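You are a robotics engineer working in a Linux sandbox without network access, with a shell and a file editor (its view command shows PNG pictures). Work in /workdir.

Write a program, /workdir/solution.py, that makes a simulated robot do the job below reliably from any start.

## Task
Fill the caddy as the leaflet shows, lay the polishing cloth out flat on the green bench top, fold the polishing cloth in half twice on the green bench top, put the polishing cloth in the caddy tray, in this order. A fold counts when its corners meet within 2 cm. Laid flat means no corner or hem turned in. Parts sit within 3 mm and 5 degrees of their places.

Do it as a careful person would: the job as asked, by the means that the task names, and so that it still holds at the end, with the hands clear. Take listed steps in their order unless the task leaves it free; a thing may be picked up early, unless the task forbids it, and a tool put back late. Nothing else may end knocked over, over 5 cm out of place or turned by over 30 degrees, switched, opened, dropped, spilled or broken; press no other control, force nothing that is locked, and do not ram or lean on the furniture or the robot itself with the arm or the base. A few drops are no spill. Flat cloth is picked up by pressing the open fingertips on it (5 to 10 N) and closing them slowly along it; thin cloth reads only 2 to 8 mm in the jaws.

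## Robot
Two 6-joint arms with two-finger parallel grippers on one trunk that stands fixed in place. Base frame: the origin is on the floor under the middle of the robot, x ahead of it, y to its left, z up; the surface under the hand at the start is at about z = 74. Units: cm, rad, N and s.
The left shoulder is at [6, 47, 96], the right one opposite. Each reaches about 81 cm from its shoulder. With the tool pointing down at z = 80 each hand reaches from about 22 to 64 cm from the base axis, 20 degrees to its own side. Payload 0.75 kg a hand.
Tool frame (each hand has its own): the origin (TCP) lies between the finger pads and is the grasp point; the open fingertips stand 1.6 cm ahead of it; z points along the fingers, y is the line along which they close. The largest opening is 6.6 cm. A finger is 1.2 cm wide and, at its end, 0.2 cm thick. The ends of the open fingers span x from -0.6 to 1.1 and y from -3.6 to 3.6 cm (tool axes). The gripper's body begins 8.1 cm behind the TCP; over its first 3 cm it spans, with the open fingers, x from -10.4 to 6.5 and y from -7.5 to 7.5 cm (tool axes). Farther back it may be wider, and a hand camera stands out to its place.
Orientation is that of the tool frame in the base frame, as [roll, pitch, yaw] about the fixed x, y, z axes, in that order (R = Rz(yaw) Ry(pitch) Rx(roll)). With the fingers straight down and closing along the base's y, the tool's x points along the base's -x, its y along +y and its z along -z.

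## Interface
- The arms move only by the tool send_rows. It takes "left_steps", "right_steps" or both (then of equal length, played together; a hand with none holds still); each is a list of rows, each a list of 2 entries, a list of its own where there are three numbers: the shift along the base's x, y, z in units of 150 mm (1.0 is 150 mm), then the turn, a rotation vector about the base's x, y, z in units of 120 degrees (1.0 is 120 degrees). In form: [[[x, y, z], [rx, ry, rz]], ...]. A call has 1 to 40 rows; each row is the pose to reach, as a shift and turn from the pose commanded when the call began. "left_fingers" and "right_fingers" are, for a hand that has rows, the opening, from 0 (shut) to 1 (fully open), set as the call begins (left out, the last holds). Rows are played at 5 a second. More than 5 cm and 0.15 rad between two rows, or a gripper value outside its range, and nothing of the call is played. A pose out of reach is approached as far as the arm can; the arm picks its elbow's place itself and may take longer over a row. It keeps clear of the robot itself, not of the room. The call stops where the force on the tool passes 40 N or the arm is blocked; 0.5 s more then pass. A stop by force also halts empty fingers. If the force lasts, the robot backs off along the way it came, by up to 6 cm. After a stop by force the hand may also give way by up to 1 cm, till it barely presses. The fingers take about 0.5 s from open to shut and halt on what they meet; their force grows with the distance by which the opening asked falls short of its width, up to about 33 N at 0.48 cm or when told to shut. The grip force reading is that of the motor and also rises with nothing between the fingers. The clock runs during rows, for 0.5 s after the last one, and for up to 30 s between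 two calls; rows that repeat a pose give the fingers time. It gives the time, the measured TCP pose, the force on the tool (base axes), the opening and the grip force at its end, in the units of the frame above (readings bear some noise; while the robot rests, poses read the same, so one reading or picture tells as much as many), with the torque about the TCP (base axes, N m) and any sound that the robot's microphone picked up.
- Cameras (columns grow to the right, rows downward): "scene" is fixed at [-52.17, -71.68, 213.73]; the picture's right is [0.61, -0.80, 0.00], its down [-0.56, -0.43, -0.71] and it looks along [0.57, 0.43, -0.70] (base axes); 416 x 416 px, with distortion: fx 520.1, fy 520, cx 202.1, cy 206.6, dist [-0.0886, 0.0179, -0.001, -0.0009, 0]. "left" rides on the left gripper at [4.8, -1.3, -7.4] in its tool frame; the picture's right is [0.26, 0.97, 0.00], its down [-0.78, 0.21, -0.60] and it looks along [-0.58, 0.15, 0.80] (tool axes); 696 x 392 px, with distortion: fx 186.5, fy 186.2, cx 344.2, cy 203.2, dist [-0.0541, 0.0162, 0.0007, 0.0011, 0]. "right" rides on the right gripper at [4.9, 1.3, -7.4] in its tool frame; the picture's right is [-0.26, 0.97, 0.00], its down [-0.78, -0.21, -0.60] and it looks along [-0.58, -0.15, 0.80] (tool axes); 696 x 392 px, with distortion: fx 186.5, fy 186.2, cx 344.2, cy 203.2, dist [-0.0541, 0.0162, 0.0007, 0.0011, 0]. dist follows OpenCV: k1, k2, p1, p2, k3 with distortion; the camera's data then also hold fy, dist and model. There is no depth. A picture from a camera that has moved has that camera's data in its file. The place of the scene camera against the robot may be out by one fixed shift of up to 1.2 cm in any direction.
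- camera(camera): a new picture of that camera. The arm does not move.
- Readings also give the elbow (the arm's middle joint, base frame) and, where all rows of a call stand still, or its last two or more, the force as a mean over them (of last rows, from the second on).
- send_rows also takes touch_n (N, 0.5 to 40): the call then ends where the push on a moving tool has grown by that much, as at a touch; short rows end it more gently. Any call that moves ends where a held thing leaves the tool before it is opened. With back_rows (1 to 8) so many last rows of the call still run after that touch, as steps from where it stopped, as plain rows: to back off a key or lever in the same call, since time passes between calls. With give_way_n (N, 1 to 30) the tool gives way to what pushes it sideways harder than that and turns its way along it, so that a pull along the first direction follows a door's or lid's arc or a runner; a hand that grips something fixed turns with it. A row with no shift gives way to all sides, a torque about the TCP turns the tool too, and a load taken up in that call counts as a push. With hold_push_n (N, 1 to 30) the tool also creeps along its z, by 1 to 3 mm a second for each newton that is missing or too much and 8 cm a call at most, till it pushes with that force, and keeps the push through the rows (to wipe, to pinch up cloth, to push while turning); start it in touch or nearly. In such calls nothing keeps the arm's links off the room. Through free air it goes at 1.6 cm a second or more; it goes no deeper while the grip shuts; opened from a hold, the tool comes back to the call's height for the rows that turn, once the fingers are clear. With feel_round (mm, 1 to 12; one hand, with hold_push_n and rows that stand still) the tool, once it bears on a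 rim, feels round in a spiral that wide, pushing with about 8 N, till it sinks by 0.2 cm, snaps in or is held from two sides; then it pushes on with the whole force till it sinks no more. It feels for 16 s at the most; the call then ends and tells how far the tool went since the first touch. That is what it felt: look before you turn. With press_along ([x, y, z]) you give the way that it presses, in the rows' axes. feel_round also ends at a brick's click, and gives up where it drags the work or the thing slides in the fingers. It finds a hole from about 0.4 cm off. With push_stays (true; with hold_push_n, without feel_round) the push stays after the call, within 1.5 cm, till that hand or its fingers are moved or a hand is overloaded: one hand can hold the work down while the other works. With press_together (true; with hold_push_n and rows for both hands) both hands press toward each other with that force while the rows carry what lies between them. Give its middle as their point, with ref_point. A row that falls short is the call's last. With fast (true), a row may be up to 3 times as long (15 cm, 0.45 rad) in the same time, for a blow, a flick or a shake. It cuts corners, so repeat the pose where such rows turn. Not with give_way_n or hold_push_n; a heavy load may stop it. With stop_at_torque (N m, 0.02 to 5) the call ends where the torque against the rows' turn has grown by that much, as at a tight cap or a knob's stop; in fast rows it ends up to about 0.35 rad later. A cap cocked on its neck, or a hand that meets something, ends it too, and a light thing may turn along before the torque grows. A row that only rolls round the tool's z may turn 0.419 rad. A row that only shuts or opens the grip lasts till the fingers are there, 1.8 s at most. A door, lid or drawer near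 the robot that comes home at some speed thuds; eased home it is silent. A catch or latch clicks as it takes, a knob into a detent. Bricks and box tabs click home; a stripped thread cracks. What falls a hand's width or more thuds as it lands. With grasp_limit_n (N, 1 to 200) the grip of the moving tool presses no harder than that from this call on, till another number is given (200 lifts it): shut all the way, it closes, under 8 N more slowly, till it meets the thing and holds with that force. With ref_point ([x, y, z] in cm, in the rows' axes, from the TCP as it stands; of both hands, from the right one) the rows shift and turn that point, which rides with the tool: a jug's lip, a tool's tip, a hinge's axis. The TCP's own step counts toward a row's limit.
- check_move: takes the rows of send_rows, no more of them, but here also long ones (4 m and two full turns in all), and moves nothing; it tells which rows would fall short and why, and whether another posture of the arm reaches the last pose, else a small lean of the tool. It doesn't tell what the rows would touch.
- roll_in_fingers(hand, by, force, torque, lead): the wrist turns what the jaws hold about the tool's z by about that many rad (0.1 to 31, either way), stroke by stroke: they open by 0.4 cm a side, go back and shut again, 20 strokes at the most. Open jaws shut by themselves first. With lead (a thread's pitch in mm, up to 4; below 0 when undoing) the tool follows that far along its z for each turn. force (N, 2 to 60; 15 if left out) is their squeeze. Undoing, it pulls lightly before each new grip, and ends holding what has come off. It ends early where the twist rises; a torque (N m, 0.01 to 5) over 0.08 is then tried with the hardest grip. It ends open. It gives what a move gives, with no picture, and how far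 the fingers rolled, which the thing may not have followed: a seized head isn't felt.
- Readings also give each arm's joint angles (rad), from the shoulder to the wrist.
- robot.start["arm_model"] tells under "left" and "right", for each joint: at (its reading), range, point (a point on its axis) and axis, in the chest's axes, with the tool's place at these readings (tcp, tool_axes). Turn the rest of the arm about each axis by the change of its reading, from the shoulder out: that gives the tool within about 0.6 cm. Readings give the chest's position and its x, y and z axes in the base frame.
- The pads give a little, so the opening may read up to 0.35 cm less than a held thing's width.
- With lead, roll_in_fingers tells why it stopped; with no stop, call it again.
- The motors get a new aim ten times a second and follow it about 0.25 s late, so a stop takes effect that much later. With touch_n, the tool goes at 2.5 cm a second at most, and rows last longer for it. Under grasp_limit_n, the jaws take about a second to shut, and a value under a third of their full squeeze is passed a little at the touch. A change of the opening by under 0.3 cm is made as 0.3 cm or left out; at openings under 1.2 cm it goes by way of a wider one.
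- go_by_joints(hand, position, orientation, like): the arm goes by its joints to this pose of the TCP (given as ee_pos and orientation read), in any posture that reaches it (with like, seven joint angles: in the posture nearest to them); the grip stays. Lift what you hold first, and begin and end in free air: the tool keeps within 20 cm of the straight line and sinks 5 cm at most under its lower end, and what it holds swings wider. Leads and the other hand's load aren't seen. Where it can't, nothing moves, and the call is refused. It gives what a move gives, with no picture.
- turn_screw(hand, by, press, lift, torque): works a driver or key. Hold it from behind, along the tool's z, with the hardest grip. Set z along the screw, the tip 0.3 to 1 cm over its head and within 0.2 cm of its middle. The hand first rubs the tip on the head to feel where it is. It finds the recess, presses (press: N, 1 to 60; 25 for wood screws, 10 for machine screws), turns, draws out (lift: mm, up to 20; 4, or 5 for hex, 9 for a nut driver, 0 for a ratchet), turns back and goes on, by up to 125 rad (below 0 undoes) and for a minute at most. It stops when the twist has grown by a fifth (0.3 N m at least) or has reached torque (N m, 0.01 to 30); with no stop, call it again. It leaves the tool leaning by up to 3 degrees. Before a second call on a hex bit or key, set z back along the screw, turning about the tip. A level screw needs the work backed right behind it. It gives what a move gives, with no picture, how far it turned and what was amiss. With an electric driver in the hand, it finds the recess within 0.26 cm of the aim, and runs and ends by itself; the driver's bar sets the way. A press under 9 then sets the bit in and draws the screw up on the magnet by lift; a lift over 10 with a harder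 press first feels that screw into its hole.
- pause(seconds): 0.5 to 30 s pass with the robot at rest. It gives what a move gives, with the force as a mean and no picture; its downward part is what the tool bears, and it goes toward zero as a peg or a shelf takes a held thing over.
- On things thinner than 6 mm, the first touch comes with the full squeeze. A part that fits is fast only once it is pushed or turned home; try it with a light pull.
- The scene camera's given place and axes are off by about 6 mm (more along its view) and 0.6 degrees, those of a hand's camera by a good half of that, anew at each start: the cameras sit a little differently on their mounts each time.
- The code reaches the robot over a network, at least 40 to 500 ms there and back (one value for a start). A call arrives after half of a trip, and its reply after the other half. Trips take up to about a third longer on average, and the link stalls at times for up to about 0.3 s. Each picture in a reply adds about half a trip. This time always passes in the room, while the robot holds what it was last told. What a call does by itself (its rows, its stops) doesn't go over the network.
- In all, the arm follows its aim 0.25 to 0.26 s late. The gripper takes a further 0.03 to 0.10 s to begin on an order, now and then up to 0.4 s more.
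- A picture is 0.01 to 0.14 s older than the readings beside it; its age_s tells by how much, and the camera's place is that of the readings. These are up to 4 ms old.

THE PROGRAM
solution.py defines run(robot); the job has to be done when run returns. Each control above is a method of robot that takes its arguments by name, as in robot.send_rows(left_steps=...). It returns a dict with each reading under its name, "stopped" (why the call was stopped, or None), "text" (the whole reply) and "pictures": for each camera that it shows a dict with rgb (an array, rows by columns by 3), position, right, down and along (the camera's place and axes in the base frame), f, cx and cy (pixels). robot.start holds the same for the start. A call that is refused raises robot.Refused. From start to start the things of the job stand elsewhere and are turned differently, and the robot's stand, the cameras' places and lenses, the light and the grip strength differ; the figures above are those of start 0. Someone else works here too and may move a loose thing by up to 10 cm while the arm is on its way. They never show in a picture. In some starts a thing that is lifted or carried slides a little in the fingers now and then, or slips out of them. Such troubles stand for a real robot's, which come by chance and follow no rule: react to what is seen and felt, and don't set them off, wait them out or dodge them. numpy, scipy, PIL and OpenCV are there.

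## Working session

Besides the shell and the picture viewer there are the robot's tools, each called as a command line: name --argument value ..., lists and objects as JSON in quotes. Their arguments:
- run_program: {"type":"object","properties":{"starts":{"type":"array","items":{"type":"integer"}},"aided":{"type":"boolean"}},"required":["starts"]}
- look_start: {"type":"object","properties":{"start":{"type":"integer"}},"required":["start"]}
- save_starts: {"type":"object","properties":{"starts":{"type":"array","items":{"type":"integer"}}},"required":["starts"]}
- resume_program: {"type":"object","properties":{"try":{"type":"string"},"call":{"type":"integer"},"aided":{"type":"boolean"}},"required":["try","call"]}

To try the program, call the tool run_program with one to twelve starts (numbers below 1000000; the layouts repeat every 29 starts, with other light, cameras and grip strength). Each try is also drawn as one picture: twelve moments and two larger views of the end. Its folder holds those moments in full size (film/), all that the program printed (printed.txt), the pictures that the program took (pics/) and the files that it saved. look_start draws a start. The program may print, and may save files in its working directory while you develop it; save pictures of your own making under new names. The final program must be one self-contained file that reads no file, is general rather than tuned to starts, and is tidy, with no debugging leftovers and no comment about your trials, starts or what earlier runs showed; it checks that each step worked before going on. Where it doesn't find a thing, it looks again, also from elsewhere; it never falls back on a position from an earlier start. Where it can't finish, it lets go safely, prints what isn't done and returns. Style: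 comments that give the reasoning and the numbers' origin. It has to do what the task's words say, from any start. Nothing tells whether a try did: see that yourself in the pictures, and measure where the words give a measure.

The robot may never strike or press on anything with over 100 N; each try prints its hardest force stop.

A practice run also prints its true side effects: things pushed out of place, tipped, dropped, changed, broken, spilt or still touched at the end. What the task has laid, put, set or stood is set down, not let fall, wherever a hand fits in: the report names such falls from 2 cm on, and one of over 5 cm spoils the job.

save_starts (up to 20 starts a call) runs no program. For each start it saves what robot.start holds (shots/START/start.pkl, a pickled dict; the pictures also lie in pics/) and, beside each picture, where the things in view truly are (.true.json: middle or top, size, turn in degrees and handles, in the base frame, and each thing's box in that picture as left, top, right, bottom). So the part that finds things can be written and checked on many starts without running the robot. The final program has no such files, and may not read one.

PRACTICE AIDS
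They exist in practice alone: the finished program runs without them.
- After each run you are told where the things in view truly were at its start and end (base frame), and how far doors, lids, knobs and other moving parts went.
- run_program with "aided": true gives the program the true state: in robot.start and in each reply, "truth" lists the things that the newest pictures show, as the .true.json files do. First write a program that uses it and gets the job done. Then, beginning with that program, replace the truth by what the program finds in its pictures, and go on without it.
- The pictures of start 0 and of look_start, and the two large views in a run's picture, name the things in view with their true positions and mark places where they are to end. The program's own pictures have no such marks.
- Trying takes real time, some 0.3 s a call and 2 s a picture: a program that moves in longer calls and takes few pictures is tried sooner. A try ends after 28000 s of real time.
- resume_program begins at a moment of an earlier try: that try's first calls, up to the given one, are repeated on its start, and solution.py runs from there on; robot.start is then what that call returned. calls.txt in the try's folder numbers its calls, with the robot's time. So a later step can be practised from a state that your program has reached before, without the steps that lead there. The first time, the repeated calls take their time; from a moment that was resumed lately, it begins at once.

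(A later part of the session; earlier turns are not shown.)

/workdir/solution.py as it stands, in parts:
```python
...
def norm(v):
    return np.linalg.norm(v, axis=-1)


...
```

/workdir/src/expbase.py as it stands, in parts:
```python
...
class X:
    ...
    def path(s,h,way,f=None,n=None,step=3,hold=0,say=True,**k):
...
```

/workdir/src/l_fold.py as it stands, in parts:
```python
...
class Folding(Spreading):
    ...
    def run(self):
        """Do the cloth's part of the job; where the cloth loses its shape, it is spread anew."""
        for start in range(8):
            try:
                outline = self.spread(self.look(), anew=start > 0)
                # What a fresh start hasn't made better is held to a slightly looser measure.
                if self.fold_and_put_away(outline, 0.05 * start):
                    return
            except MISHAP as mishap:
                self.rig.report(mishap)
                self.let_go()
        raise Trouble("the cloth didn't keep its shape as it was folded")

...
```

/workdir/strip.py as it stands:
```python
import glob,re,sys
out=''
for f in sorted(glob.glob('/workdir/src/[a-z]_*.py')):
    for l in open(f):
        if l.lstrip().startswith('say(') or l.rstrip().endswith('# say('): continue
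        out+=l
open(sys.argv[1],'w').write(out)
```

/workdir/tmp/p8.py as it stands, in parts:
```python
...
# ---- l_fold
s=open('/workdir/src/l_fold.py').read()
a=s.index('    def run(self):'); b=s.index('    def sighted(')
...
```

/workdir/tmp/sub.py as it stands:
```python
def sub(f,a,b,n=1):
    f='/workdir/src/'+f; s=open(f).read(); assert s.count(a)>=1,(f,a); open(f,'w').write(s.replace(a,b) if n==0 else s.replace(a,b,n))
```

run_program --starts '[600,601,602,603,604,605,606,607,608,609]'

```text
start 600: the program ran to its end; ended at 1981 s after 903 calls; force stops 0; side effects: none; picture: runs/061_start600/film.png
truly, at the start (base frame, cm): lemon oil bottle middle [66.3, 36.1, 75.4], turned -90.0 degrees; paste wax jar middle [53.3, 29.0, 78.2], turned 95.0 degrees; nut lubricant stick middle [48.0, 39.4, 78.0], turned -63.0 degrees; lacquer gloss bottle middle [60.7, 30.0, 80.7], turned -113.0 degrees; string cleaner bottle middle [37.2, 29.8, 79.7], turned -90.0 degrees; polishing cloth middle [51.7, -36.5, 75.8], its own corners [[45.3, -33.0, 74.1], [44.3, -42.4, 74.7], [57.4, -34.5, 76.9], [52.7, -24.4, 74.1]], 24% lying open; green bench top top [64.8, -6.5, 74.0], turned 90.0 degrees; caddy tray top [40.3, 14.0, 74.6], turned -90.0 degrees; care caddy middle [44.3, 14.0, 75.6], turned -90.0 degrees
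truly, at the end (base frame, cm): lemon oil bottle middle [55.0, 22.5, 79.3], turned 60.0 degrees; paste wax jar middle [54.9, 17.8, 77.6], turned 35.0 degrees; nut lubricant stick middle [54.9, 13.5, 78.6], turned -168.0 degrees; lacquer gloss bottle middle [54.9, 9.5, 80.1], turned -112.0 degrees; string cleaner bottle middle [55.0, 5.2, 79.1], turned 30.0 degrees; polishing cloth middle [44.8, -18.4, 74.3], its own corners [[29.9, -33.7, 74.1], [31.2, -2.6, 74.1], [49.8, -3.5, 74.4], [49.8, -33.2, 74.4]], 82% lying open; green bench top top [64.8, -6.5, 74.0], turned 90.0 degrees; caddy tray top [40.3, 14.0, 74.6], turned -90.0 degrees; folded red t-shirt middle [46.2, -69.4, 76.9], turned -89.0 degrees; folded red t-shirt middle [47.9, -68.9, 74.9], turned -91.0 degrees; brown work board middle [45.2, 33.2, 74.6], turned -90.0 degrees
 307 s: the bottles are in their holes
 572 s: the cloth lies flat: sides [31.9, 31.6, 30.9, 31.1] cm, straight within 0.3 cm
 624 s: the cloth lies folded once: sides [32.2, 15.9, 31.8, 15.5] cm, straight within 0.5 cm
 700 s: the cloth lies folded twice: sides [15.7, 15.9, 16.4, 16.8] cm, straight within 0.8 cm
 717 s: the cloth does not lie folded twice and smooth: sides [15.6, 15.8, 16.4, 16.8] cm, straight within 0.8 cm
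 884 s: the left hand was stopped on its way: out of reach
 970 s: the cloth has slipped out
1494 s: the cloth lies flat: sides [31.2, 31.7, 31.4, 31.1] cm, straight within 0.4 cm
1543 s: the cloth lies folded once: sides [32.1, 15.8, 31.7, 15.6] cm, straight within 0.3 cm
1622 s: the cloth lies folded twice: sides [15.6, 15.9, 16.1, 15.8] cm, straight within 0.8 cm
1638 s: the cloth does not lie folded twice and smooth: sides [16.7, 15.9, 16.1, 17.0] cm, straight within 1.3 cm
1981 s: not done: laying the cloth flat, folding it and putting it in the tray (the time is up)

start 601: the program ran to its end; ended at 2370 s after 1224 calls; force stops 0; side effects: none; picture: runs/061_start601/film.png
truly, at the start (base frame, cm): lemon oil bottle middle [55.1, 31.9, 78.0], turned -173.0 degrees; paste wax jar middle [27.4, 35.6, 75.9], turned -86.0 degrees; nut lubricant stick middle [55.8, 37.8, 79.2], turned -79.0 degrees; lacquer gloss bottle middle [41.0, 50.8, 75.6], turned 4.0 degrees; string cleaner bottle middle [60.5, 28.7, 75.2], turned 179.0 degrees; polishing cloth middle [47.1, -34.0, 75.9], its own corners [[42.7, -25.7, 74.1], [36.4, -33.1, 75.1], [55.5, -38.6, 74.1], [54.9, -26.2, 74.1]], 25% lying open; green bench top top [64.8, -1.5, 74.0], turned 90.0 degrees; caddy tray top [40.3, 19.0, 74.6], turned -90.0 degrees; brown work board middle [47.9, 37.9, 74.6], turned -87.0 degrees; care caddy middle [44.3, 19.0, 75.6], turned -90.0 degrees; caddy leaflet middle [77.1, 21.7, 87.3], turned -86.0 degrees
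truly, at the end (base frame, cm): lemon oil bottle middle [55.0, 27.6, 79.3], turned 53.0 degrees; paste wax jar middle [54.9, 22.9, 77.6], turned -93.0 degrees; nut lubricant stick middle [54.9, 18.6, 78.6], turned -63.0 degrees; lacquer gloss bottle middle [54.9, 14.5, 80.1], turned -106.0 degrees; string cleaner bottle middle [55.0, 10.2, 79.1], turned -10.0 degrees; polishing cloth middle [39.7, 20.1, 75.0], its own corners [[47.5, 13.0, 74.8], [47.2, 12.8, 74.7], [47.1, 12.6, 75.7], [47.2, 12.6, 75.2]], 25% lying open; green bench top top [64.8, -1.5, 74.0], turned 90.0 degrees; caddy tray top [40.3, 19.0, 74.6], turned -90.0 degrees; folded red t-shirt middle [46.2, -64.4, 76.9], turned -89.0 degrees; folded red t-shirt middle [47.9, -63.9, 74.9], turned -91.0 degrees; brown work board middle [47.9, 37.9, 74.6], turned -87.0 degrees
 465 s: the bottles are in their holes
 634 s: the cloth couldn't be pinched up
 921 s: the cloth lies flat: sides [31.9, 31.6, 31.7, 31.1] cm, straight within 0.7 cm
 967 s: the cloth lies folded once: sides [31.5, 15.8, 32.4, 15.9] cm, straight within 0.8 cm
1009 s: the strip's corners couldn't be scooped up
1026 s: the cloth lies folded once: sides [32.2, 16.0, 31.5, 15.8] cm, straight within 0.5 cm
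1081 s: the lower layer stayed on the bench
1103 s: the cloth does not lie folded once: sides [30.7, 15.3, 32.1, 16.3] cm, straight within 0.7 cm
1285 s: the cloth lies flat: sides [32.1, 31.6, 31.7, 31.6] cm, straight within 0.7 cm
1334 s: the cloth lies folded once: sides [32.3, 16.1, 32.0, 15.7] cm, straight within 0.3 cm
1358 s: the strip's corners couldn't be scooped up
1375 s: the cloth lies folded once: sides [31.9, 16.0, 31.6, 15.8] cm, straight within 0.3 cm
1417 s: the strip's corners couldn't be scooped up
1434 s: the cloth lies folded once: sides [31.9, 15.8, 31.7, 15.9] cm, straight within 0.4 cm
1486 s: the lower layer stayed on the bench
1699 s: the cloth lies flat: sides [30.9, 31.3, 31.1, 31.2] cm, straight within 0.8 cm
1746 s: the cloth lies folded once: sides [32.0, 15.9, 31.9, 15.3] cm, straight within 0.4 cm
1814 s: the cloth has slipped out
1836 s: the cloth does not lie folded once: sides [32.5, 15.7, 30.8, 15.8] cm, straight within 1.2 cm
2121 s: the cloth lies flat: sides [31.0, 30.9, 31.0, 31.3] cm, straight within 0.7 cm
2173 s: the cloth lies folded once: sides [31.8, 15.6, 32.4, 15.9] cm, straight within 0.5 cm
2196 s: the strip's corners couldn't be scooped up
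2214 s: the cloth lies folded once: sides [31.7, 15.8, 32.6, 15.7] cm, straight within 0.3 cm
2310 s: the cloth lies folded twice: sides [16.1, 16.0, 16.0, 15.8] cm, straight within 0.3 cm
2326 s: the cloth lies folded twice and smooth: sides [16.0, 16.0, 15.9, 16.0] cm, straight within 0.4 cm
2366 s: the cloth lies in the tray: sides [15.9, 15.9, 16.0, 16.4] cm, straight within 0.3 cm

start 602: the program ran to its end; ended at 851 s after 406 calls; force stops 0; side effects: none; picture: runs/061_start602/film.png
truly, at the start (base frame, cm): lemon oil bottle middle [60.3, 35.5, 79.9], turned 16.0 degrees; paste wax jar middle [47.5, 47.4, 75.9], turned -178.0 degrees; nut lubricant stick middle [55.7, 41.8, 79.2], turned -170.0 degrees; lacquer gloss bottle middle [40.3, 44.4, 79.5], turned -89.0 degrees; string cleaner bottle middle [37.6, 33.9, 79.7], turned -75.0 degrees; polishing cloth middle [53.5, -37.5, 75.8], its own corners [[43.1, -31.9, 74.2], [43.7, -41.4, 74.3], [61.6, -39.1, 74.3], [58.1, -27.5, 74.1]], 25% lying open; green bench top top [64.8, -1.5, 74.0], turned 90.0 degrees; caddy tray top [40.3, 19.0, 74.6], turned -90.0 degrees; care caddy middle [44.3, 19.0, 75.6], turned -90.0 degrees; brown work board middle [44.9, 37.7, 74.6], turned -88.0 degrees
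truly, at the end (base frame, cm): lemon oil bottle middle [55.1, 27.6, 79.3], turned 76.0 degrees; paste wax jar middle [55.1, 22.8, 77.6], turned 147.0 degrees; lacquer gloss bottle middle [55.0, 14.5, 80.1], turned -59.0 degrees; string cleaner bottle middle [55.2, 10.0, 79.1], turned 135.0 degrees; polishing cloth middle [39.1, 20.2, 75.1], its own corners [[46.7, 12.7, 74.7], [46.5, 12.4, 74.8], [47.3, 13.2, 75.0], [45.2, 13.6, 75.6]], 27% lying open; green bench top top [64.8, -1.5, 74.0], turned 90.0 degrees; caddy tray top [40.4, 19.0, 74.6], turned -90.0 degrees; folded red t-shirt middle [46.2, -64.4, 76.9], turned -89.0 degrees; folded red t-shirt middle [47.9, -63.9, 74.9], turned -91.0 degrees; brown work board middle [44.9, 37.7, 74.6], turned -88.0 degrees
 300 s: the bottles are in their holes
 644 s: the cloth lies flat: sides [31.6, 32.0, 31.3, 30.7] cm, straight within 0.6 cm
 694 s: the cloth lies folded once: sides [31.9, 16.1, 31.8, 15.7] cm, straight within 0.4 cm
 785 s: the cloth lies folded twice: sides [16.1, 15.6, 15.7, 15.9] cm, straight within 0.6 cm
 803 s: the cloth lies folded twice and smooth: sides [16.1, 15.7, 15.9, 16.1] cm, straight within 0.7 cm
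 848 s: the cloth lies in the tray: sides [15.5, 15.9, 16.5, 15.8] cm, straight within 0.7 cm

start 603: the program ran to its end; ended at 2118 s after 972 calls; force stops 0; side effects: none; picture: runs/061_start603/film.png
truly, at the start (base frame, cm): lemon oil bottle middle [41.3, 39.2, 79.9], turned 93.0 degrees; paste wax jar middle [26.1, 48.2, 75.9], turned 35.0 degrees; nut lubricant stick middle [36.6, 42.0, 79.2], turned -139.0 degrees; lacquer gloss bottle middle [51.1, 43.4, 80.7], turned -18.0 degrees; string cleaner bottle middle [32.9, 32.3, 77.7], turned 171.0 degrees; polishing cloth middle [48.3, -35.7, 76.0], its own corners [[44.1, -29.9, 74.1], [39.3, -38.0, 74.9], [55.8, -38.9, 74.1], [53.7, -25.7, 74.1]], 22% lying open; green bench top top [64.8, -1.5, 74.0], turned 90.0 degrees; caddy tray top [40.3, 19.0, 74.6], turned -90.0 degrees; care caddy middle [44.3, 19.0, 75.6], turned -90.0 degrees; brown work board middle [45.3, 38.5, 74.6], turned -90.0 degrees
truly, at the end (base frame, cm): lemon oil bottle middle [55.1, 27.5, 79.3], turned -88.0 degrees; paste wax jar middle [54.9, 22.9, 77.6], turned -43.0 degrees; nut lubricant stick middle [55.0, 18.6, 78.6], turned -109.0 degrees; lacquer gloss bottle middle [55.0, 14.4, 80.1], turned -19.0 degrees; string cleaner bottle middle [54.9, 10.3, 79.1], turned -117.0 degrees; polishing cloth middle [41.8, -12.9, 75.4], its own corners [[39.7, -3.7, 74.2], [41.5, -7.4, 76.1], [41.8, -8.3, 74.1], [40.4, -12.6, 74.1]], 23% lying open; green bench top top [64.8, -1.5, 74.0], turned 90.0 degrees; caddy tray top [40.3, 19.0, 74.6], turned -90.0 degrees; folded red t-shirt middle [46.2, -64.4, 76.9], turned -89.0 degrees; folded red t-shirt middle [47.9, -63.9, 74.9], turned -91.0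 degrees; brown work board middle [45.3, 38.5, 74.6], turned -90.0 degrees
 324 s: the bottles are in their holes
 627 s: the cloth lies flat: sides [32.3, 31.6, 31.0, 31.1] cm, straight within 0.7 cm
 679 s: the cloth does not lie folded once: sides [32.2, 16.1, 32.9, 15.5] cm, straight within 1.0 cm
 923 s: the cloth lies flat: sides [32.1, 31.8, 30.9, 30.6] cm, straight within 0.5 cm
 977 s: the cloth lies folded once: sides [32.0, 15.7, 32.4, 15.7] cm, straight within 0.4 cm
1029 s: the lower layer stayed on the bench
1051 s: the cloth lies folded once: sides [31.5, 15.9, 32.1, 15.5] cm, straight within 0.7 cm
1146 s: the cloth lies folded twice: sides [15.3, 15.9, 16.1, 17.0] cm, straight within 0.6 cm
1162 s: the cloth does not lie folded twice and smooth: sides [15.3, 16.0, 16.1, 17.0] cm, straight within 0.6 cm
1865 s: the cloth lies flat: sides [31.8, 31.4, 31.3, 31.1] cm, straight within 0.8 cm
1918 s: the cloth lies folded once: sides [31.9, 15.6, 32.1, 15.6] cm, straight within 0.7 cm
2006 s: the cloth lies folded twice: sides [15.3, 15.6, 15.6, 16.3] cm, straight within 0.5 cm
2022 s: the cloth does not lie folded twice and smooth: sides [15.7, 15.8, 15.3, 17.1] cm, straight within 1.0 cm
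2118 s: not done: laying the cloth flat, folding it and putting it in the tray (the time is up)

start 604: the program ran to its end; ended at 2234 s after 990 calls; force stops 0; side effects: none; picture: runs/061_start604/film.png
truly, at the start (base frame, cm): lemon oil bottle middle [50.6, 33.5, 77.4], turned 7.0 degrees; paste wax jar middle [35.8, 33.9, 78.2], turned 89.0 degrees; nut lubricant stick middle [57.2, 34.8, 79.2], turned -25.0 degrees; lacquer gloss bottle middle [38.0, 45.3, 79.5], turned 73.0 degrees; string cleaner bottle middle [51.4, 42.8, 79.7], turned -150.0 degrees; polishing cloth middle [51.1, -32.6, 75.9], its own corners [[47.8, -25.2, 74.1], [41.0, -32.0, 75.6], [59.1, -37.8, 74.1], [60.1, -25.7, 74.1]], 25% lying open; green bench top top [64.8, -1.5, 74.0], turned 90.0 degrees; caddy tray top [40.3, 19.0, 74.6], turned -90.0 degrees; care caddy middle [44.3, 19.0, 75.6], turned -90.0 degrees
truly, at the end (base frame, cm): lemon oil bottle middle [54.9, 27.7, 79.3], turned 117.0 degrees; paste wax jar middle [55.0, 22.8, 77.6], turned 149.0 degrees; nut lubricant stick middle [54.9, 18.6, 78.6], turned -55.0 degrees; lacquer gloss bottle middle [55.0, 14.5, 80.1], turned 104.0 degrees; string cleaner bottle middle [55.0, 10.3, 79.1], turned -105.0 degrees; polishing cloth middle [41.4, -16.8, 76.1], its own corners [[35.7, -9.2, 74.9], [40.9, -22.1, 74.7], [40.4, -16.5, 81.0], [35.0, -16.7, 75.3]], 17% lying open; green bench top top [64.8, -1.5, 74.0], turned 90.0 degrees; caddy tray top [40.3, 19.0, 74.6], turned -90.0 degrees; folded red t-shirt middle [46.2, -64.4, 76.9], turned -89.0 degrees; folded red t-shirt middle [47.9, -63.9, 74.9], turned -91.0 degrees; brown work board middle [45.3, 38.5, 74.6], turned -90.0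 degrees
 282 s: the bottles are in their holes
 614 s: the cloth couldn't be pinched up
1390 s: the cloth wouldn't lie flat
2035 s: the cloth lies flat: sides [31.9, 31.3, 31.3, 31.1] cm, straight within 0.7 cm
2084 s: the cloth lies folded once: sides [31.9, 15.9, 31.8, 15.7] cm, straight within 0.6 cm
2167 s: the cloth lies folded twice: sides [15.2, 15.7, 15.9, 16.7] cm, straight within 0.8 cm
2183 s: the cloth does not lie folded twice and smooth: sides [15.5, 15.8, 15.8, 16.8] cm, straight within 1.0 cm
2234 s: not done: laying the cloth flat, folding it and putting it in the tray (the time is up)

start 605: the program ran to its end; ended at 1407 s after 639 calls; force stops 0; side effects: none; picture: runs/061_start605/film.png
truly, at the start (base frame, cm): lemon oil bottle middle [29.9, 42.6, 79.9], turned -148.0 degrees; paste wax jar middle [52.3, 31.9, 77.7], turned 103.0 degrees; nut lubricant stick middle [58.5, 47.8, 75.0], turned 0.0 degrees; lacquer gloss bottle middle [37.6, 51.6, 75.6], turned 179.0 degrees; string cleaner bottle middle [37.1, 34.7, 79.7], turned -45.0 degrees; polishing cloth middle [47.3, -30.8, 76.1], its own corners [[41.7, -25.3, 74.1], [38.5, -34.6, 75.1], [55.2, -31.9, 74.1], [51.9, -19.8, 74.1]], 23% lying open; green bench top top [64.8, -1.5, 74.0], turned 90.0 degrees; caddy tray top [40.3, 19.0, 74.6], turned -90.0 degrees; brown work board middle [45.3, 38.5, 74.6], turned -90.0 degrees; care caddy middle [44.3, 19.0, 75.6], turned -90.0 degrees
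truly, at the end (base frame, cm): lemon oil bottle middle [55.1, 27.7, 79.3], turned 16.0 degrees; paste wax jar middle [55.0, 22.7, 77.6], turned -155.0 degrees; nut lubricant stick middle [54.9, 18.6, 78.6], turned -117.0 degrees; polishing cloth middle [38.9, 20.6, 75.1], its own corners [[46.1, 12.3, 75.0], [46.0, 12.6, 74.9], [46.0, 12.8, 74.7], [45.6, 13.8, 75.3]], 26% lying open; green bench top top [64.8, -1.5, 74.0], turned 90.0 degrees; caddy tray top [40.3, 19.0, 74.6], turned -90.0 degrees; folded red t-shirt middle [46.2, -64.4, 76.9], turned -89.0 degrees; folded red t-shirt middle [47.9, -63.9, 74.9], turned -91.0 degrees; brown work board middle [45.3, 38.5, 74.6], turned -90.0 degrees; care caddy middle [44.3, 19.0, 75.6], turned -90.0 degrees
 328 s: the bottles are in their holes
 533 s: the cloth lies flat: sides [31.1, 31.2, 31.1, 31.3] cm, straight within 0.7 cm
 584 s: the cloth lies folded once: sides [32.0, 15.9, 31.8, 15.6] cm, straight within 0.4 cm
 667 s: the cloth does not lie folded twice: sides [17.8, 15.6, 15.8, 18.2] cm, straight within 2.4 cm
1221 s: the cloth lies flat: sides [31.2, 31.1, 31.6, 31.4] cm, straight within 0.7 cm
1266 s: the cloth lies folded once: sides [32.0, 15.9, 31.6, 16.0] cm, straight within 0.5 cm
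1343 s: the cloth lies folded twice: sides [15.7, 16.0, 15.2, 16.0] cm, straight within 0.8 cm
1360 s: the cloth lies folded twice and smooth: sides [16.0, 16.0, 15.4, 16.2] cm, straight within 0.9 cm
1403 s: the cloth lies in the tray: sides [16.1, 16.2, 16.1, 16.5] cm, straight within 1.3 cm

start 606: the program ran to its end; ended at 2213 s after 902 calls; force stops 0; side effects: none; picture: runs/061_start606/film.png
truly, at the start (base frame, cm): lemon oil bottle middle [46.6, 39.3, 79.9], turned -177.0 degrees; paste wax jar middle [32.0, 42.2, 78.2], turned -111.0 degrees; nut lubricant stick middle [66.6, 39.2, 75.0], turned -90.0 degrees; lacquer gloss bottle middle [57.1, 40.5, 80.7], turned -137.0 degrees; string cleaner bottle middle [46.3, 48.9, 75.2], turned 3.0 degrees; polishing cloth middle [43.9, -33.4, 76.2], its own corners [[40.2, -27.3, 74.1], [33.9, -33.5, 75.1], [51.1, -36.1, 74.1], [48.3, -25.1, 74.1]], 21% lying open; green bench top top [64.8, -1.5, 74.0], turned 90.0 degrees; caddy tray top [40.3, 19.0, 74.6], turned -90.0 degrees; brown work board middle [45.3, 38.5, 74.6], turned -90.0 degrees; care caddy middle [44.3, 19.0, 75.6], turned -90.0 degrees; caddy leaflet middle [80.1, 15.4, 87.3], turned -94.0 degrees
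truly, at the end (base frame, cm): lacquer gloss bottle middle [55.0, 14.4, 80.1], turned 163.0 degrees; string cleaner bottle middle [54.9, 10.3, 79.1], turned -49.0 degrees; polishing cloth middle [44.9, -12.8, 74.3], its own corners [[48.1, -3.9, 74.7], [51.9, -26.3, 75.0], [31.5, -28.6, 74.1], [30.9, -3.5, 74.9]], 70% lying open; green bench top top [64.8, -1.5, 74.0], turned 90.0 degrees; caddy tray top [40.3, 19.0, 74.6], turned -90.0 degrees; folded red t-shirt middle [46.2, -64.4, 76.9], turned -89.0 degrees; folded red t-shirt middle [47.9, -63.9, 74.9], turned -91.0 degrees; brown work board middle [45.3, 38.5, 74.6], turned -90.0 degrees
 375 s: the bottles are in their holes
 701 s: the cloth lies flat: sides [31.8, 31.6, 31.3, 31.6] cm, straight within 0.8 cm
 764 s: the cloth lies folded once: sides [31.6, 15.9, 31.7, 15.6] cm, straight within 0.6 cm
 864 s: the cloth lies folded twice: sides [15.9, 15.7, 15.4, 16.6] cm, straight within 0.7 cm
 883 s: the cloth does not lie folded twice and smooth: sides [16.3, 15.8, 15.8, 16.7] cm, straight within 0.7 cm
1309 s: the hands were stopped: stopped in row 1 (right hand): the held thing left the tool; the commanded pose is now the measured one
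1853 s: the cloth has slipped out
2213 s: not done: laying the cloth flat, folding it and putting it in the tray (the time is up)

start 607: the program ran to its end; ended at 2306 s after 1045 calls; force stops 0; side effects: none; picture: runs/061_start607/film.png
truly, at the start (base frame, cm): lemon oil bottle middle [55.1, 36.2, 79.9], turned -86.0 degrees; paste wax jar middle [45.2, 44.5, 75.9], turned -2.0 degrees; nut lubricant stick middle [64.9, 32.3, 77.4], turned 40.0 degrees; lacquer gloss bottle middle [38.5, 46.2, 75.6], turned 179.0 degrees; string cleaner bottle middle [55.4, 28.7, 79.7], turned 165.0 degrees; polishing cloth middle [52.5, -41.5, 76.0], its own corners [[45.1, -36.5, 74.8], [42.2, -43.5, 75.4], [62.9, -42.0, 74.1], [56.6, -30.9, 74.1]], 23% lying open; green bench top top [64.8, -6.5, 74.0], turned 90.0 degrees; caddy tray top [40.3, 14.0, 74.6], turned -90.0 degrees; care caddy middle [44.3, 14.0, 75.6], turned -90.0 degrees
truly, at the end (base frame, cm): lemon oil bottle middle [55.0, 22.6, 79.3], turned -86.0 degrees; paste wax jar middle [54.9, 18.0, 77.6], turned 121.0 degrees; nut lubricant stick middle [54.9, 13.6, 78.6], turned 34.0 degrees; lacquer gloss bottle middle [54.9, 9.6, 80.1], turned -106.0 degrees; string cleaner bottle middle [54.9, 5.3, 79.1], turned 90.0 degrees; polishing cloth middle [39.2, -12.5, 74.3], its own corners [[52.5, -23.2, 74.1], [51.3, -24.3, 74.1], [22.0, -15.3, 74.4], [23.0, -14.9, 73.6]], 50% lying open; green bench top top [64.8, -6.5, 74.0], turned 90.0 degrees; caddy tray top [40.3, 14.0, 74.6], turned -90.0 degrees; folded red t-shirt middle [46.2, -69.4, 76.9], turned -89.0 degrees; folded red t-shirt middle [47.9, -68.9, 74.9], turned -91.0 degrees; brown work board middle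 [45.3, 33.5, 74.6], turned -90.0 degrees
 405 s: the bottles are in their holes
 666 s: the cloth lies flat: sides [31.1, 31.5, 31.7, 31.4] cm, straight within 0.6 cm
 724 s: the cloth lies folded once: sides [31.7, 16.0, 32.2, 15.6] cm, straight within 0.7 cm
 827 s: the cloth lies folded twice: sides [15.4, 15.8, 15.9, 16.6] cm, straight within 1.0 cm
 842 s: the cloth does not lie folded twice and smooth: sides [15.5, 16.0, 16.0, 16.8] cm, straight within 1.0 cm
1865 s: the cloth wouldn't lie flat
2216 s: the cloth lies flat: sides [31.3, 31.2, 31.3, 31.1] cm, straight within 0.5 cm
2266 s: the cloth lies folded once: sides [31.8, 15.9, 32.2, 15.7] cm, straight within 0.6 cm
2306 s: not done: laying the cloth flat, folding it and putting it in the tray (the time is up)

start 608: the program ran to its end; ended at 2319 s after 1029 calls; force stops 0; side effects: none; picture: runs/061_start608/film.png
truly, at the start (base frame, cm): lemon oil bottle middle [61.1, 41.0, 79.9], turned -24.0 degrees; paste wax jar middle [31.7, 40.9, 78.2], turned 73.0 degrees; nut lubricant stick middle [56.0, 34.0, 79.2], turned 22.0 degrees; lacquer gloss bottle middle [39.4, 41.4, 80.7], turned 76.0 degrees; string cleaner bottle middle [48.0, 48.4, 75.2], turned -179.0 degrees; polishing cloth middle [53.0, -34.0, 75.7], its own corners [[45.8, -31.4, 74.1], [44.7, -39.9, 74.6], [62.9, -34.3, 74.1], [53.3, -21.1, 74.1]], 28% lying open; green bench top top [64.8, -1.5, 74.0], turned 90.0 degrees; caddy tray top [40.3, 19.0, 74.6], turned -90.0 degrees; care caddy middle [44.3, 19.0, 75.6], turned -90.0 degrees; brown work board middle [45.2, 38.3, 74.6], turned -91.0 degrees; caddy leaflet middle [77.1, 6.3, 87.3], turned -101.0 degrees
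truly, at the end (base frame, cm): lemon oil bottle middle [55.0, 27.6, 79.3], turned 34.0 degrees; paste wax jar middle [55.0, 22.9, 77.6], turned -91.0 degrees; nut lubricant stick middle [54.9, 18.5, 78.6], turned -53.0 degrees; lacquer gloss bottle middle [55.0, 14.5, 80.1], turned 107.0 degrees; string cleaner bottle middle [54.9, 10.2, 79.1], turned 46.0 degrees; polishing cloth middle [43.4, -14.8, 75.9], its own corners [[37.2, -12.0, 75.5], [43.2, -8.8, 74.1], [47.5, -10.8, 74.8], [40.2, -15.0, 79.9]], 15% lying open; green bench top top [64.8, -1.5, 74.0], turned 90.0 degrees; caddy tray top [40.3, 19.0, 74.6], turned -90.0 degrees; folded red t-shirt middle [46.2, -64.4, 76.9], turned -89.0 degrees; folded red t-shirt middle [47.9, -63.9, 74.9], turned -91.0 degrees; brown work board middle [45.2, 38.3, 74.6], turned -91.0 degrees
  98 s: string: the left hand was stopped on its way: stopped in row 5 (left hand): the held thing left the tool; the commanded pose is now the measured one
 398 s: the bottles are in their holes
 724 s: the cloth lies flat: sides [31.0, 31.9, 31.7, 31.2] cm, straight within 1.0 cm
 786 s: the cloth lies folded once: sides [31.9, 15.9, 31.6, 15.8] cm, straight within 0.5 cm
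 867 s: the cloth lies folded twice: sides [15.9, 15.8, 16.2, 16.1] cm, straight within 0.7 cm
 884 s: the cloth lies folded twice and smooth: sides [16.0, 15.8, 16.3, 16.1] cm, straight within 0.9 cm
 924 s: the cloth's lower half stayed on the bench
 956 s: the cloth lies folded twice: sides [15.3, 15.8, 16.7, 15.9] cm, straight within 0.8 cm
 972 s: the cloth lies folded twice and smooth: sides [15.7, 16.0, 16.2, 16.1] cm, straight within 0.6 cm
1006 s: the cloth's lower half stayed on the bench
1037 s: the cloth lies folded twice: sides [15.6, 16.0, 16.3, 15.9] cm, straight within 0.7 cm
1053 s: the cloth lies folded twice and smooth: sides [15.7, 16.0, 16.1, 15.9] cm, straight within 0.4 cm
1090 s: the cloth's lower half stayed on the bench
1679 s: the cloth lies flat: sides [31.5, 31.6, 30.9, 31.2] cm, straight within 0.8 cm
1734 s: the cloth lies folded once: sides [32.2, 15.8, 31.8, 15.6] cm, straight within 0.3 cm
1854 s: the cloth lies folded twice: sides [15.8, 15.7, 16.0, 16.2] cm, straight within 0.3 cm
1872 s: the cloth lies folded twice and smooth: sides [15.7, 15.8, 16.0, 16.2] cm, straight within 0.3 cm
1886 s: the folded cloth's open corner stands 1.9 cm high
1909 s: the cloth lies folded twice: sides [15.7, 15.8, 16.0, 16.2] cm, straight within 0.3 cm
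1928 s: the cloth does not lie folded twice and smooth: sides [15.6, 16.0, 16.2, 16.9] cm, straight within 0.7 cm
2177 s: the cloth lies flat: sides [31.4, 31.6, 30.9, 31.1] cm, straight within 0.7 cm
2233 s: the cloth lies folded once: sides [32.2, 15.9, 31.6, 15.8] cm, straight within 0.4 cm
2318 s: not done: laying the cloth flat, folding it and putting it in the tray (the time is up)

start 609: the program ran to its end; ended at 2329 s after 1117 calls; force stops 0; side effects: none; picture: runs/061_start609/film.png
truly, at the start (base frame, cm): lemon oil bottle middle [49.4, 45.2, 78.7], turned -179.0 degrees; paste wax jar middle [52.0, 36.8, 78.2], turned -92.0 degrees; nut lubricant stick middle [57.6, 35.3, 79.2], turned -158.0 degrees; lacquer gloss bottle middle [59.7, 42.1, 80.7], turned -89.0 degrees; string cleaner bottle middle [32.9, 48.2, 75.2], turned 2.0 degrees; polishing cloth middle [46.2, -36.1, 75.9], its own corners [[39.7, -31.5, 74.1], [37.3, -40.2, 75.9], [53.5, -36.1, 74.1], [47.8, -24.8, 74.1]], 24% lying open; green bench top top [64.8, -1.5, 74.0], turned 90.0 degrees; caddy tray top [40.3, 19.0, 74.6], turned -90.0 degrees; care caddy middle [44.3, 19.0, 75.6], turned -90.0 degrees; brown work board middle [45.3, 38.5, 74.6], turned -90.0 degrees
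truly, at the end (base frame, cm): lemon oil bottle middle [55.1, 27.6, 79.3], turned -74.0 degrees; lacquer gloss bottle middle [55.0, 14.5, 80.1], turned -134.0 degrees; string cleaner bottle middle [54.9, 10.3, 79.1], turned -158.0 degrees; polishing cloth middle [41.8, -13.1, 74.3], its own corners [[24.4, -15.8, 74.2], [24.8, -15.8, 74.1], [55.1, -24.2, 74.2], [54.5, -24.7, 74.4]], 51% lying open; green bench top top [64.8, -1.5, 74.0], turned 90.0 degrees; caddy tray top [40.3, 19.0, 74.6], turned -90.0 degrees; folded red t-shirt middle [46.2, -64.4, 76.9], turned -89.0 degrees; folded red t-shirt middle [47.9, -63.9, 74.9], turned -91.0 degrees; brown work board middle [45.3, 38.5, 74.6], turned -90.0 degrees
 325 s: the bottles are in their holes
 592 s: the cloth lies flat: sides [32.1, 31.7, 31.8, 31.1] cm, straight within 0.8 cm
 645 s: the cloth lies folded once: sides [32.1, 15.9, 32.2, 15.9] cm, straight within 0.5 cm
 668 s: the strip's corners couldn't be scooped up
 702 s: the cloth lies folded once: sides [31.7, 15.6, 32.0, 15.6] cm, straight within 0.7 cm
 726 s: the strip's corners couldn't be scooped up
 742 s: the cloth lies folded once: sides [32.2, 15.9, 32.1, 16.0] cm, straight within 0.6 cm
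 795 s: the lower layer stayed on the bench
 881 s: the cloth has slipped out
1385 s: the cloth lies flat: sides [31.5, 31.3, 31.4, 31.1] cm, straight within 0.6 cm
1430 s: the cloth lies folded once: sides [32.3, 15.9, 32.0, 15.8] cm, straight within 0.5 cm
1453 s: the strip's corners couldn't be scooped up
1468 s: the cloth lies folded once: sides [32.2, 16.0, 31.9, 15.9] cm, straight within 0.5 cm
1492 s: the strip's corners couldn't be scooped up
1508 s: the cloth lies folded once: sides [32.0, 15.8, 31.9, 15.8] cm, straight within 0.5 cm
1532 s: the strip's corners couldn't be scooped up
1736 s: the cloth lies flat: sides [31.7, 31.8, 30.8, 30.8] cm, straight within 0.6 cm
1786 s: the cloth lies folded once: sides [32.1, 15.8, 31.6, 15.5] cm, straight within 0.6 cm
1811 s: the strip's corners couldn't be scooped up
1844 s: the cloth lies folded once: sides [32.1, 15.7, 31.9, 15.3] cm, straight within 0.6 cm
1924 s: the cloth does not lie folded twice: sides [16.2, 16.0, 13.9, 15.9] cm, straight within 1.6 cm
1988 s: the cloth has slipped out
2253 s: the cloth lies flat: sides [30.9, 31.6, 30.6, 30.9] cm, straight within 0.6 cm
2330 s: not done: laying the cloth flat, folding it and putting it in the tray (the time is up)
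```

```bash
cd /workdir && sed -i 's/^TIME_LIMIT = 5220 .*/TIME_LIMIT = 26000                    # seconds of real time: a try is cut off at 28000, and letting go takes a while/' src/a_geom.py && python3 strip.py solution.py && python3 -m py_compile solution.py && diff old/final_v1.py solution.py; grep -n "^SIDE" solution.py
cat > tmp/fin.py <<'EOF'
import glob,re,os,cv2,numpy as np
ims=[]
for s,ts in ((600,(700,717,1622,1638)),(603,(1146,2006,2022)),(604,(2167,)),(606,(864,)),(607,(827,)),(602,(803,)),(608,(1928,))):
    d=f'/workdir/runs/061_start{s}'
    calls=[l.split() for l in open(d+'/calls.txt') if l[0].isdigit()]
    cams=[float(c[1]) for c in calls if c[3]=='camera']
    F=[f for f in sorted(glob.glob(d+'/pics/*.png'),key=lambda f:int(os.path.basename(f).split('_')[0])) if not os.path.basename(f).startswith('000_')]
    for t in ts:
        k=int(np.argmin(np.abs(np.array(cams)-t-.3)))
        if len(F)!=len(cams): print(s,len(F),len(cams))
        im=cv2.imread(F[min(k,len(F)-1)]); hsv=cv2.cvtColor(im,cv2.COLOR_BGR2HSV); m=((hsv[...,0]>15)&(hsv[...,0]<30)&(hsv[...,1]>130)&(hsv[...,2]>150)).astype(np.uint8)
        n,l,st,ce=cv2.connectedComponentsWithStats(m); x,y=ce[1+st[1:,4].argmax()].astype(int)
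        c=cv2.resize(cv2.getRectSubPix(im,(110,110),(float(x),float(y))),(360,360),interpolation=cv2.INTER_CUBIC); cv2.putText(c,f'{s} {t}',(3,16),0,.6,(255,255,255),2); ims.append(c)
cv2.imwrite('/workdir/tmp/m0.png',np.vstack([np.hstack(ims[i:i+4]) for i in (0,4,8)]))
EOF
timeout 20 python3 tmp/fin.py
```

```text
16c16
< TIME_LIMIT = 5220                     # seconds of real time, after which the robot lets go and stops
---
> TIME_LIMIT = 26000                    # seconds of real time: a try is cut off at 28000, and letting go takes a while
1728:SIDE = 31.5                           # of the square cloth, as measured in the pictures
```

View /workdir/tmp/m0.png

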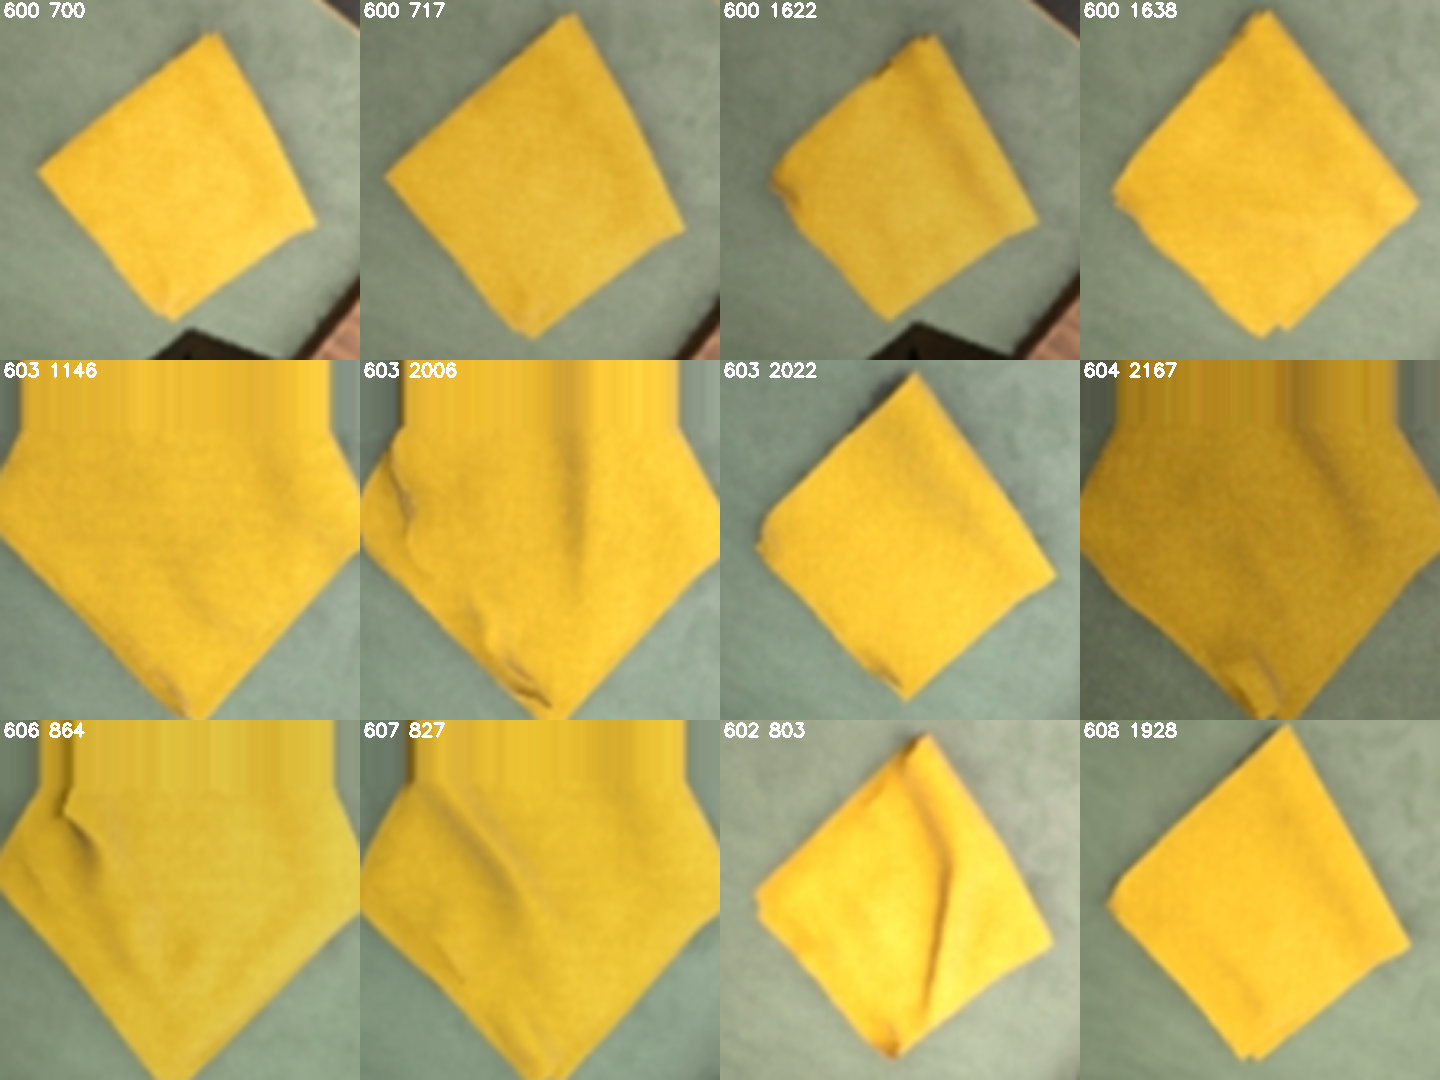

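View /workdir/runs/061_start605/film.png

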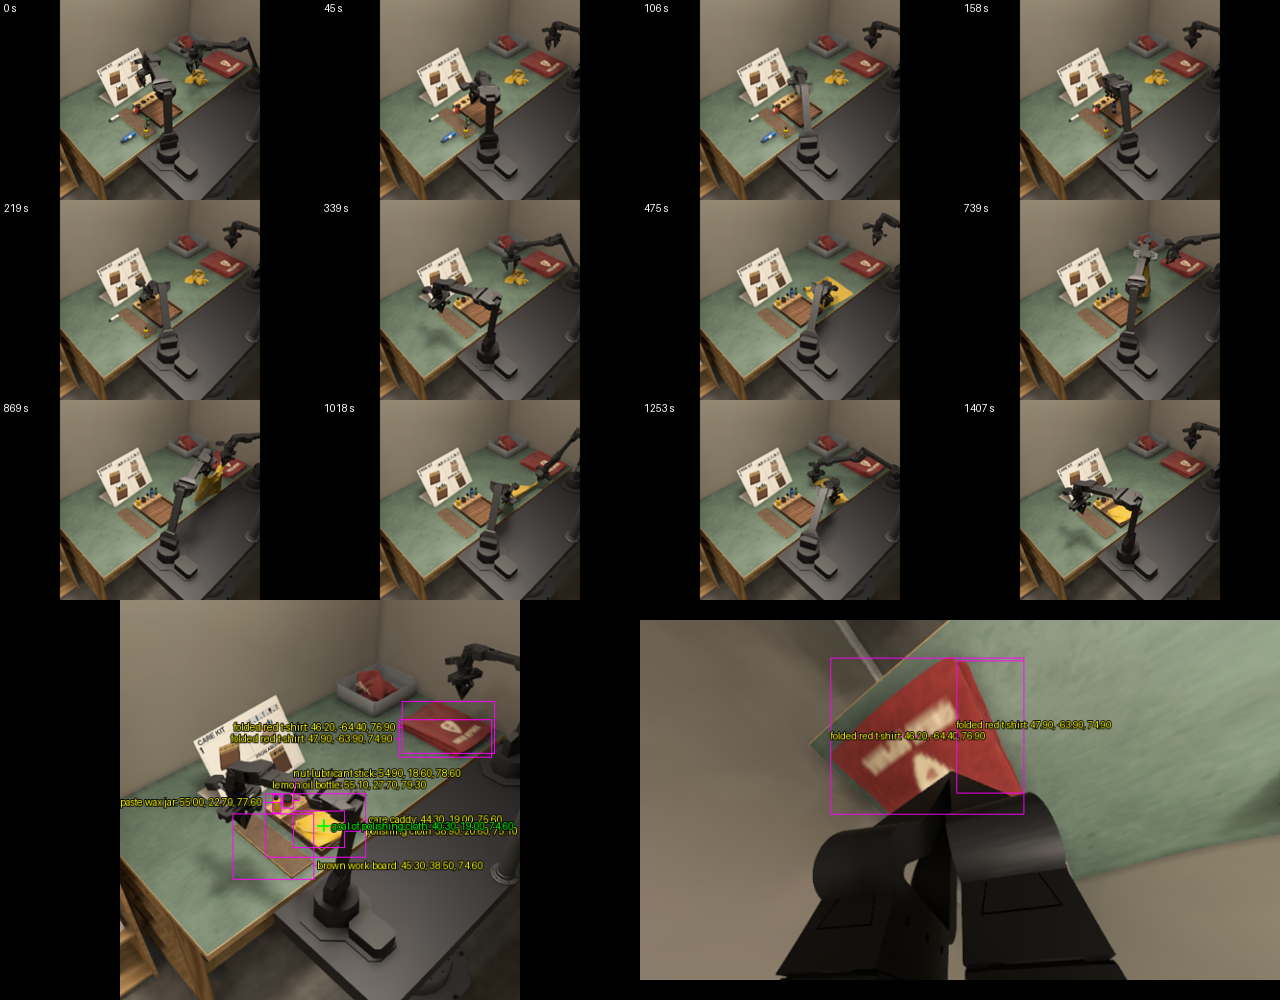

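```bash
cd /workdir/tmp && python3 - <<'EOF'
from sub import sub
sub('l_fold.py','''        for start in range(8):
''','''        for start in range(20):
''')
sub('l_fold.py','0.05 * start):','min(0.05 * start, 0.35)):')
EOF
cd .. && python3 strip.py solution.py && python3 -m py_compile solution.py && python3 -c "import solution; print(solution.run)" && python3 undef.py solution.py | grep UNDEF; diff old/final_v1.py solution.py; grep -nE "say\(|open\(|pickle|truth|start [0-9]|trial|earlier run" solution.py
python3 - <<'EOF'
import numpy as np
for s,c in {601:[[47.5,13.0,74.8],[47.2,12.8,74.7],[47.1,12.6,75.7],[47.2,12.6,75.2]],602:[[46.7,12.7,74.7],[46.5,12.4,74.8],[47.3,13.2,75.0],[45.2,13.6,75.6]],605:[[46.1,12.3,75.0],[46.0,12.6,74.9],[46.0,12.8,74.7],[45.6,13.8,75.3]]}.items():
    c=np.array(c); print(s,np.linalg.norm(c[:,None]-c,axis=2).max().round(2))
EOF
```

```text
<function run at 0x7f21f58e6160>
16c16
< TIME_LIMIT = 5220                     # seconds of real time, after which the robot lets go and stops
---
> TIME_LIMIT = 26000                    # seconds of real time: a try is cut off at 28000, and letting go takes a while
2509c2509
<         for start in range(8):
---
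>         for start in range(20):
2513c2513
<                 if self.fold_and_put_away(outline, 0.05 * start):
---
>                 if self.fold_and_put_away(outline, min(0.05 * start, 0.35)):
601 1.06
602 2.22
605 1.61
```

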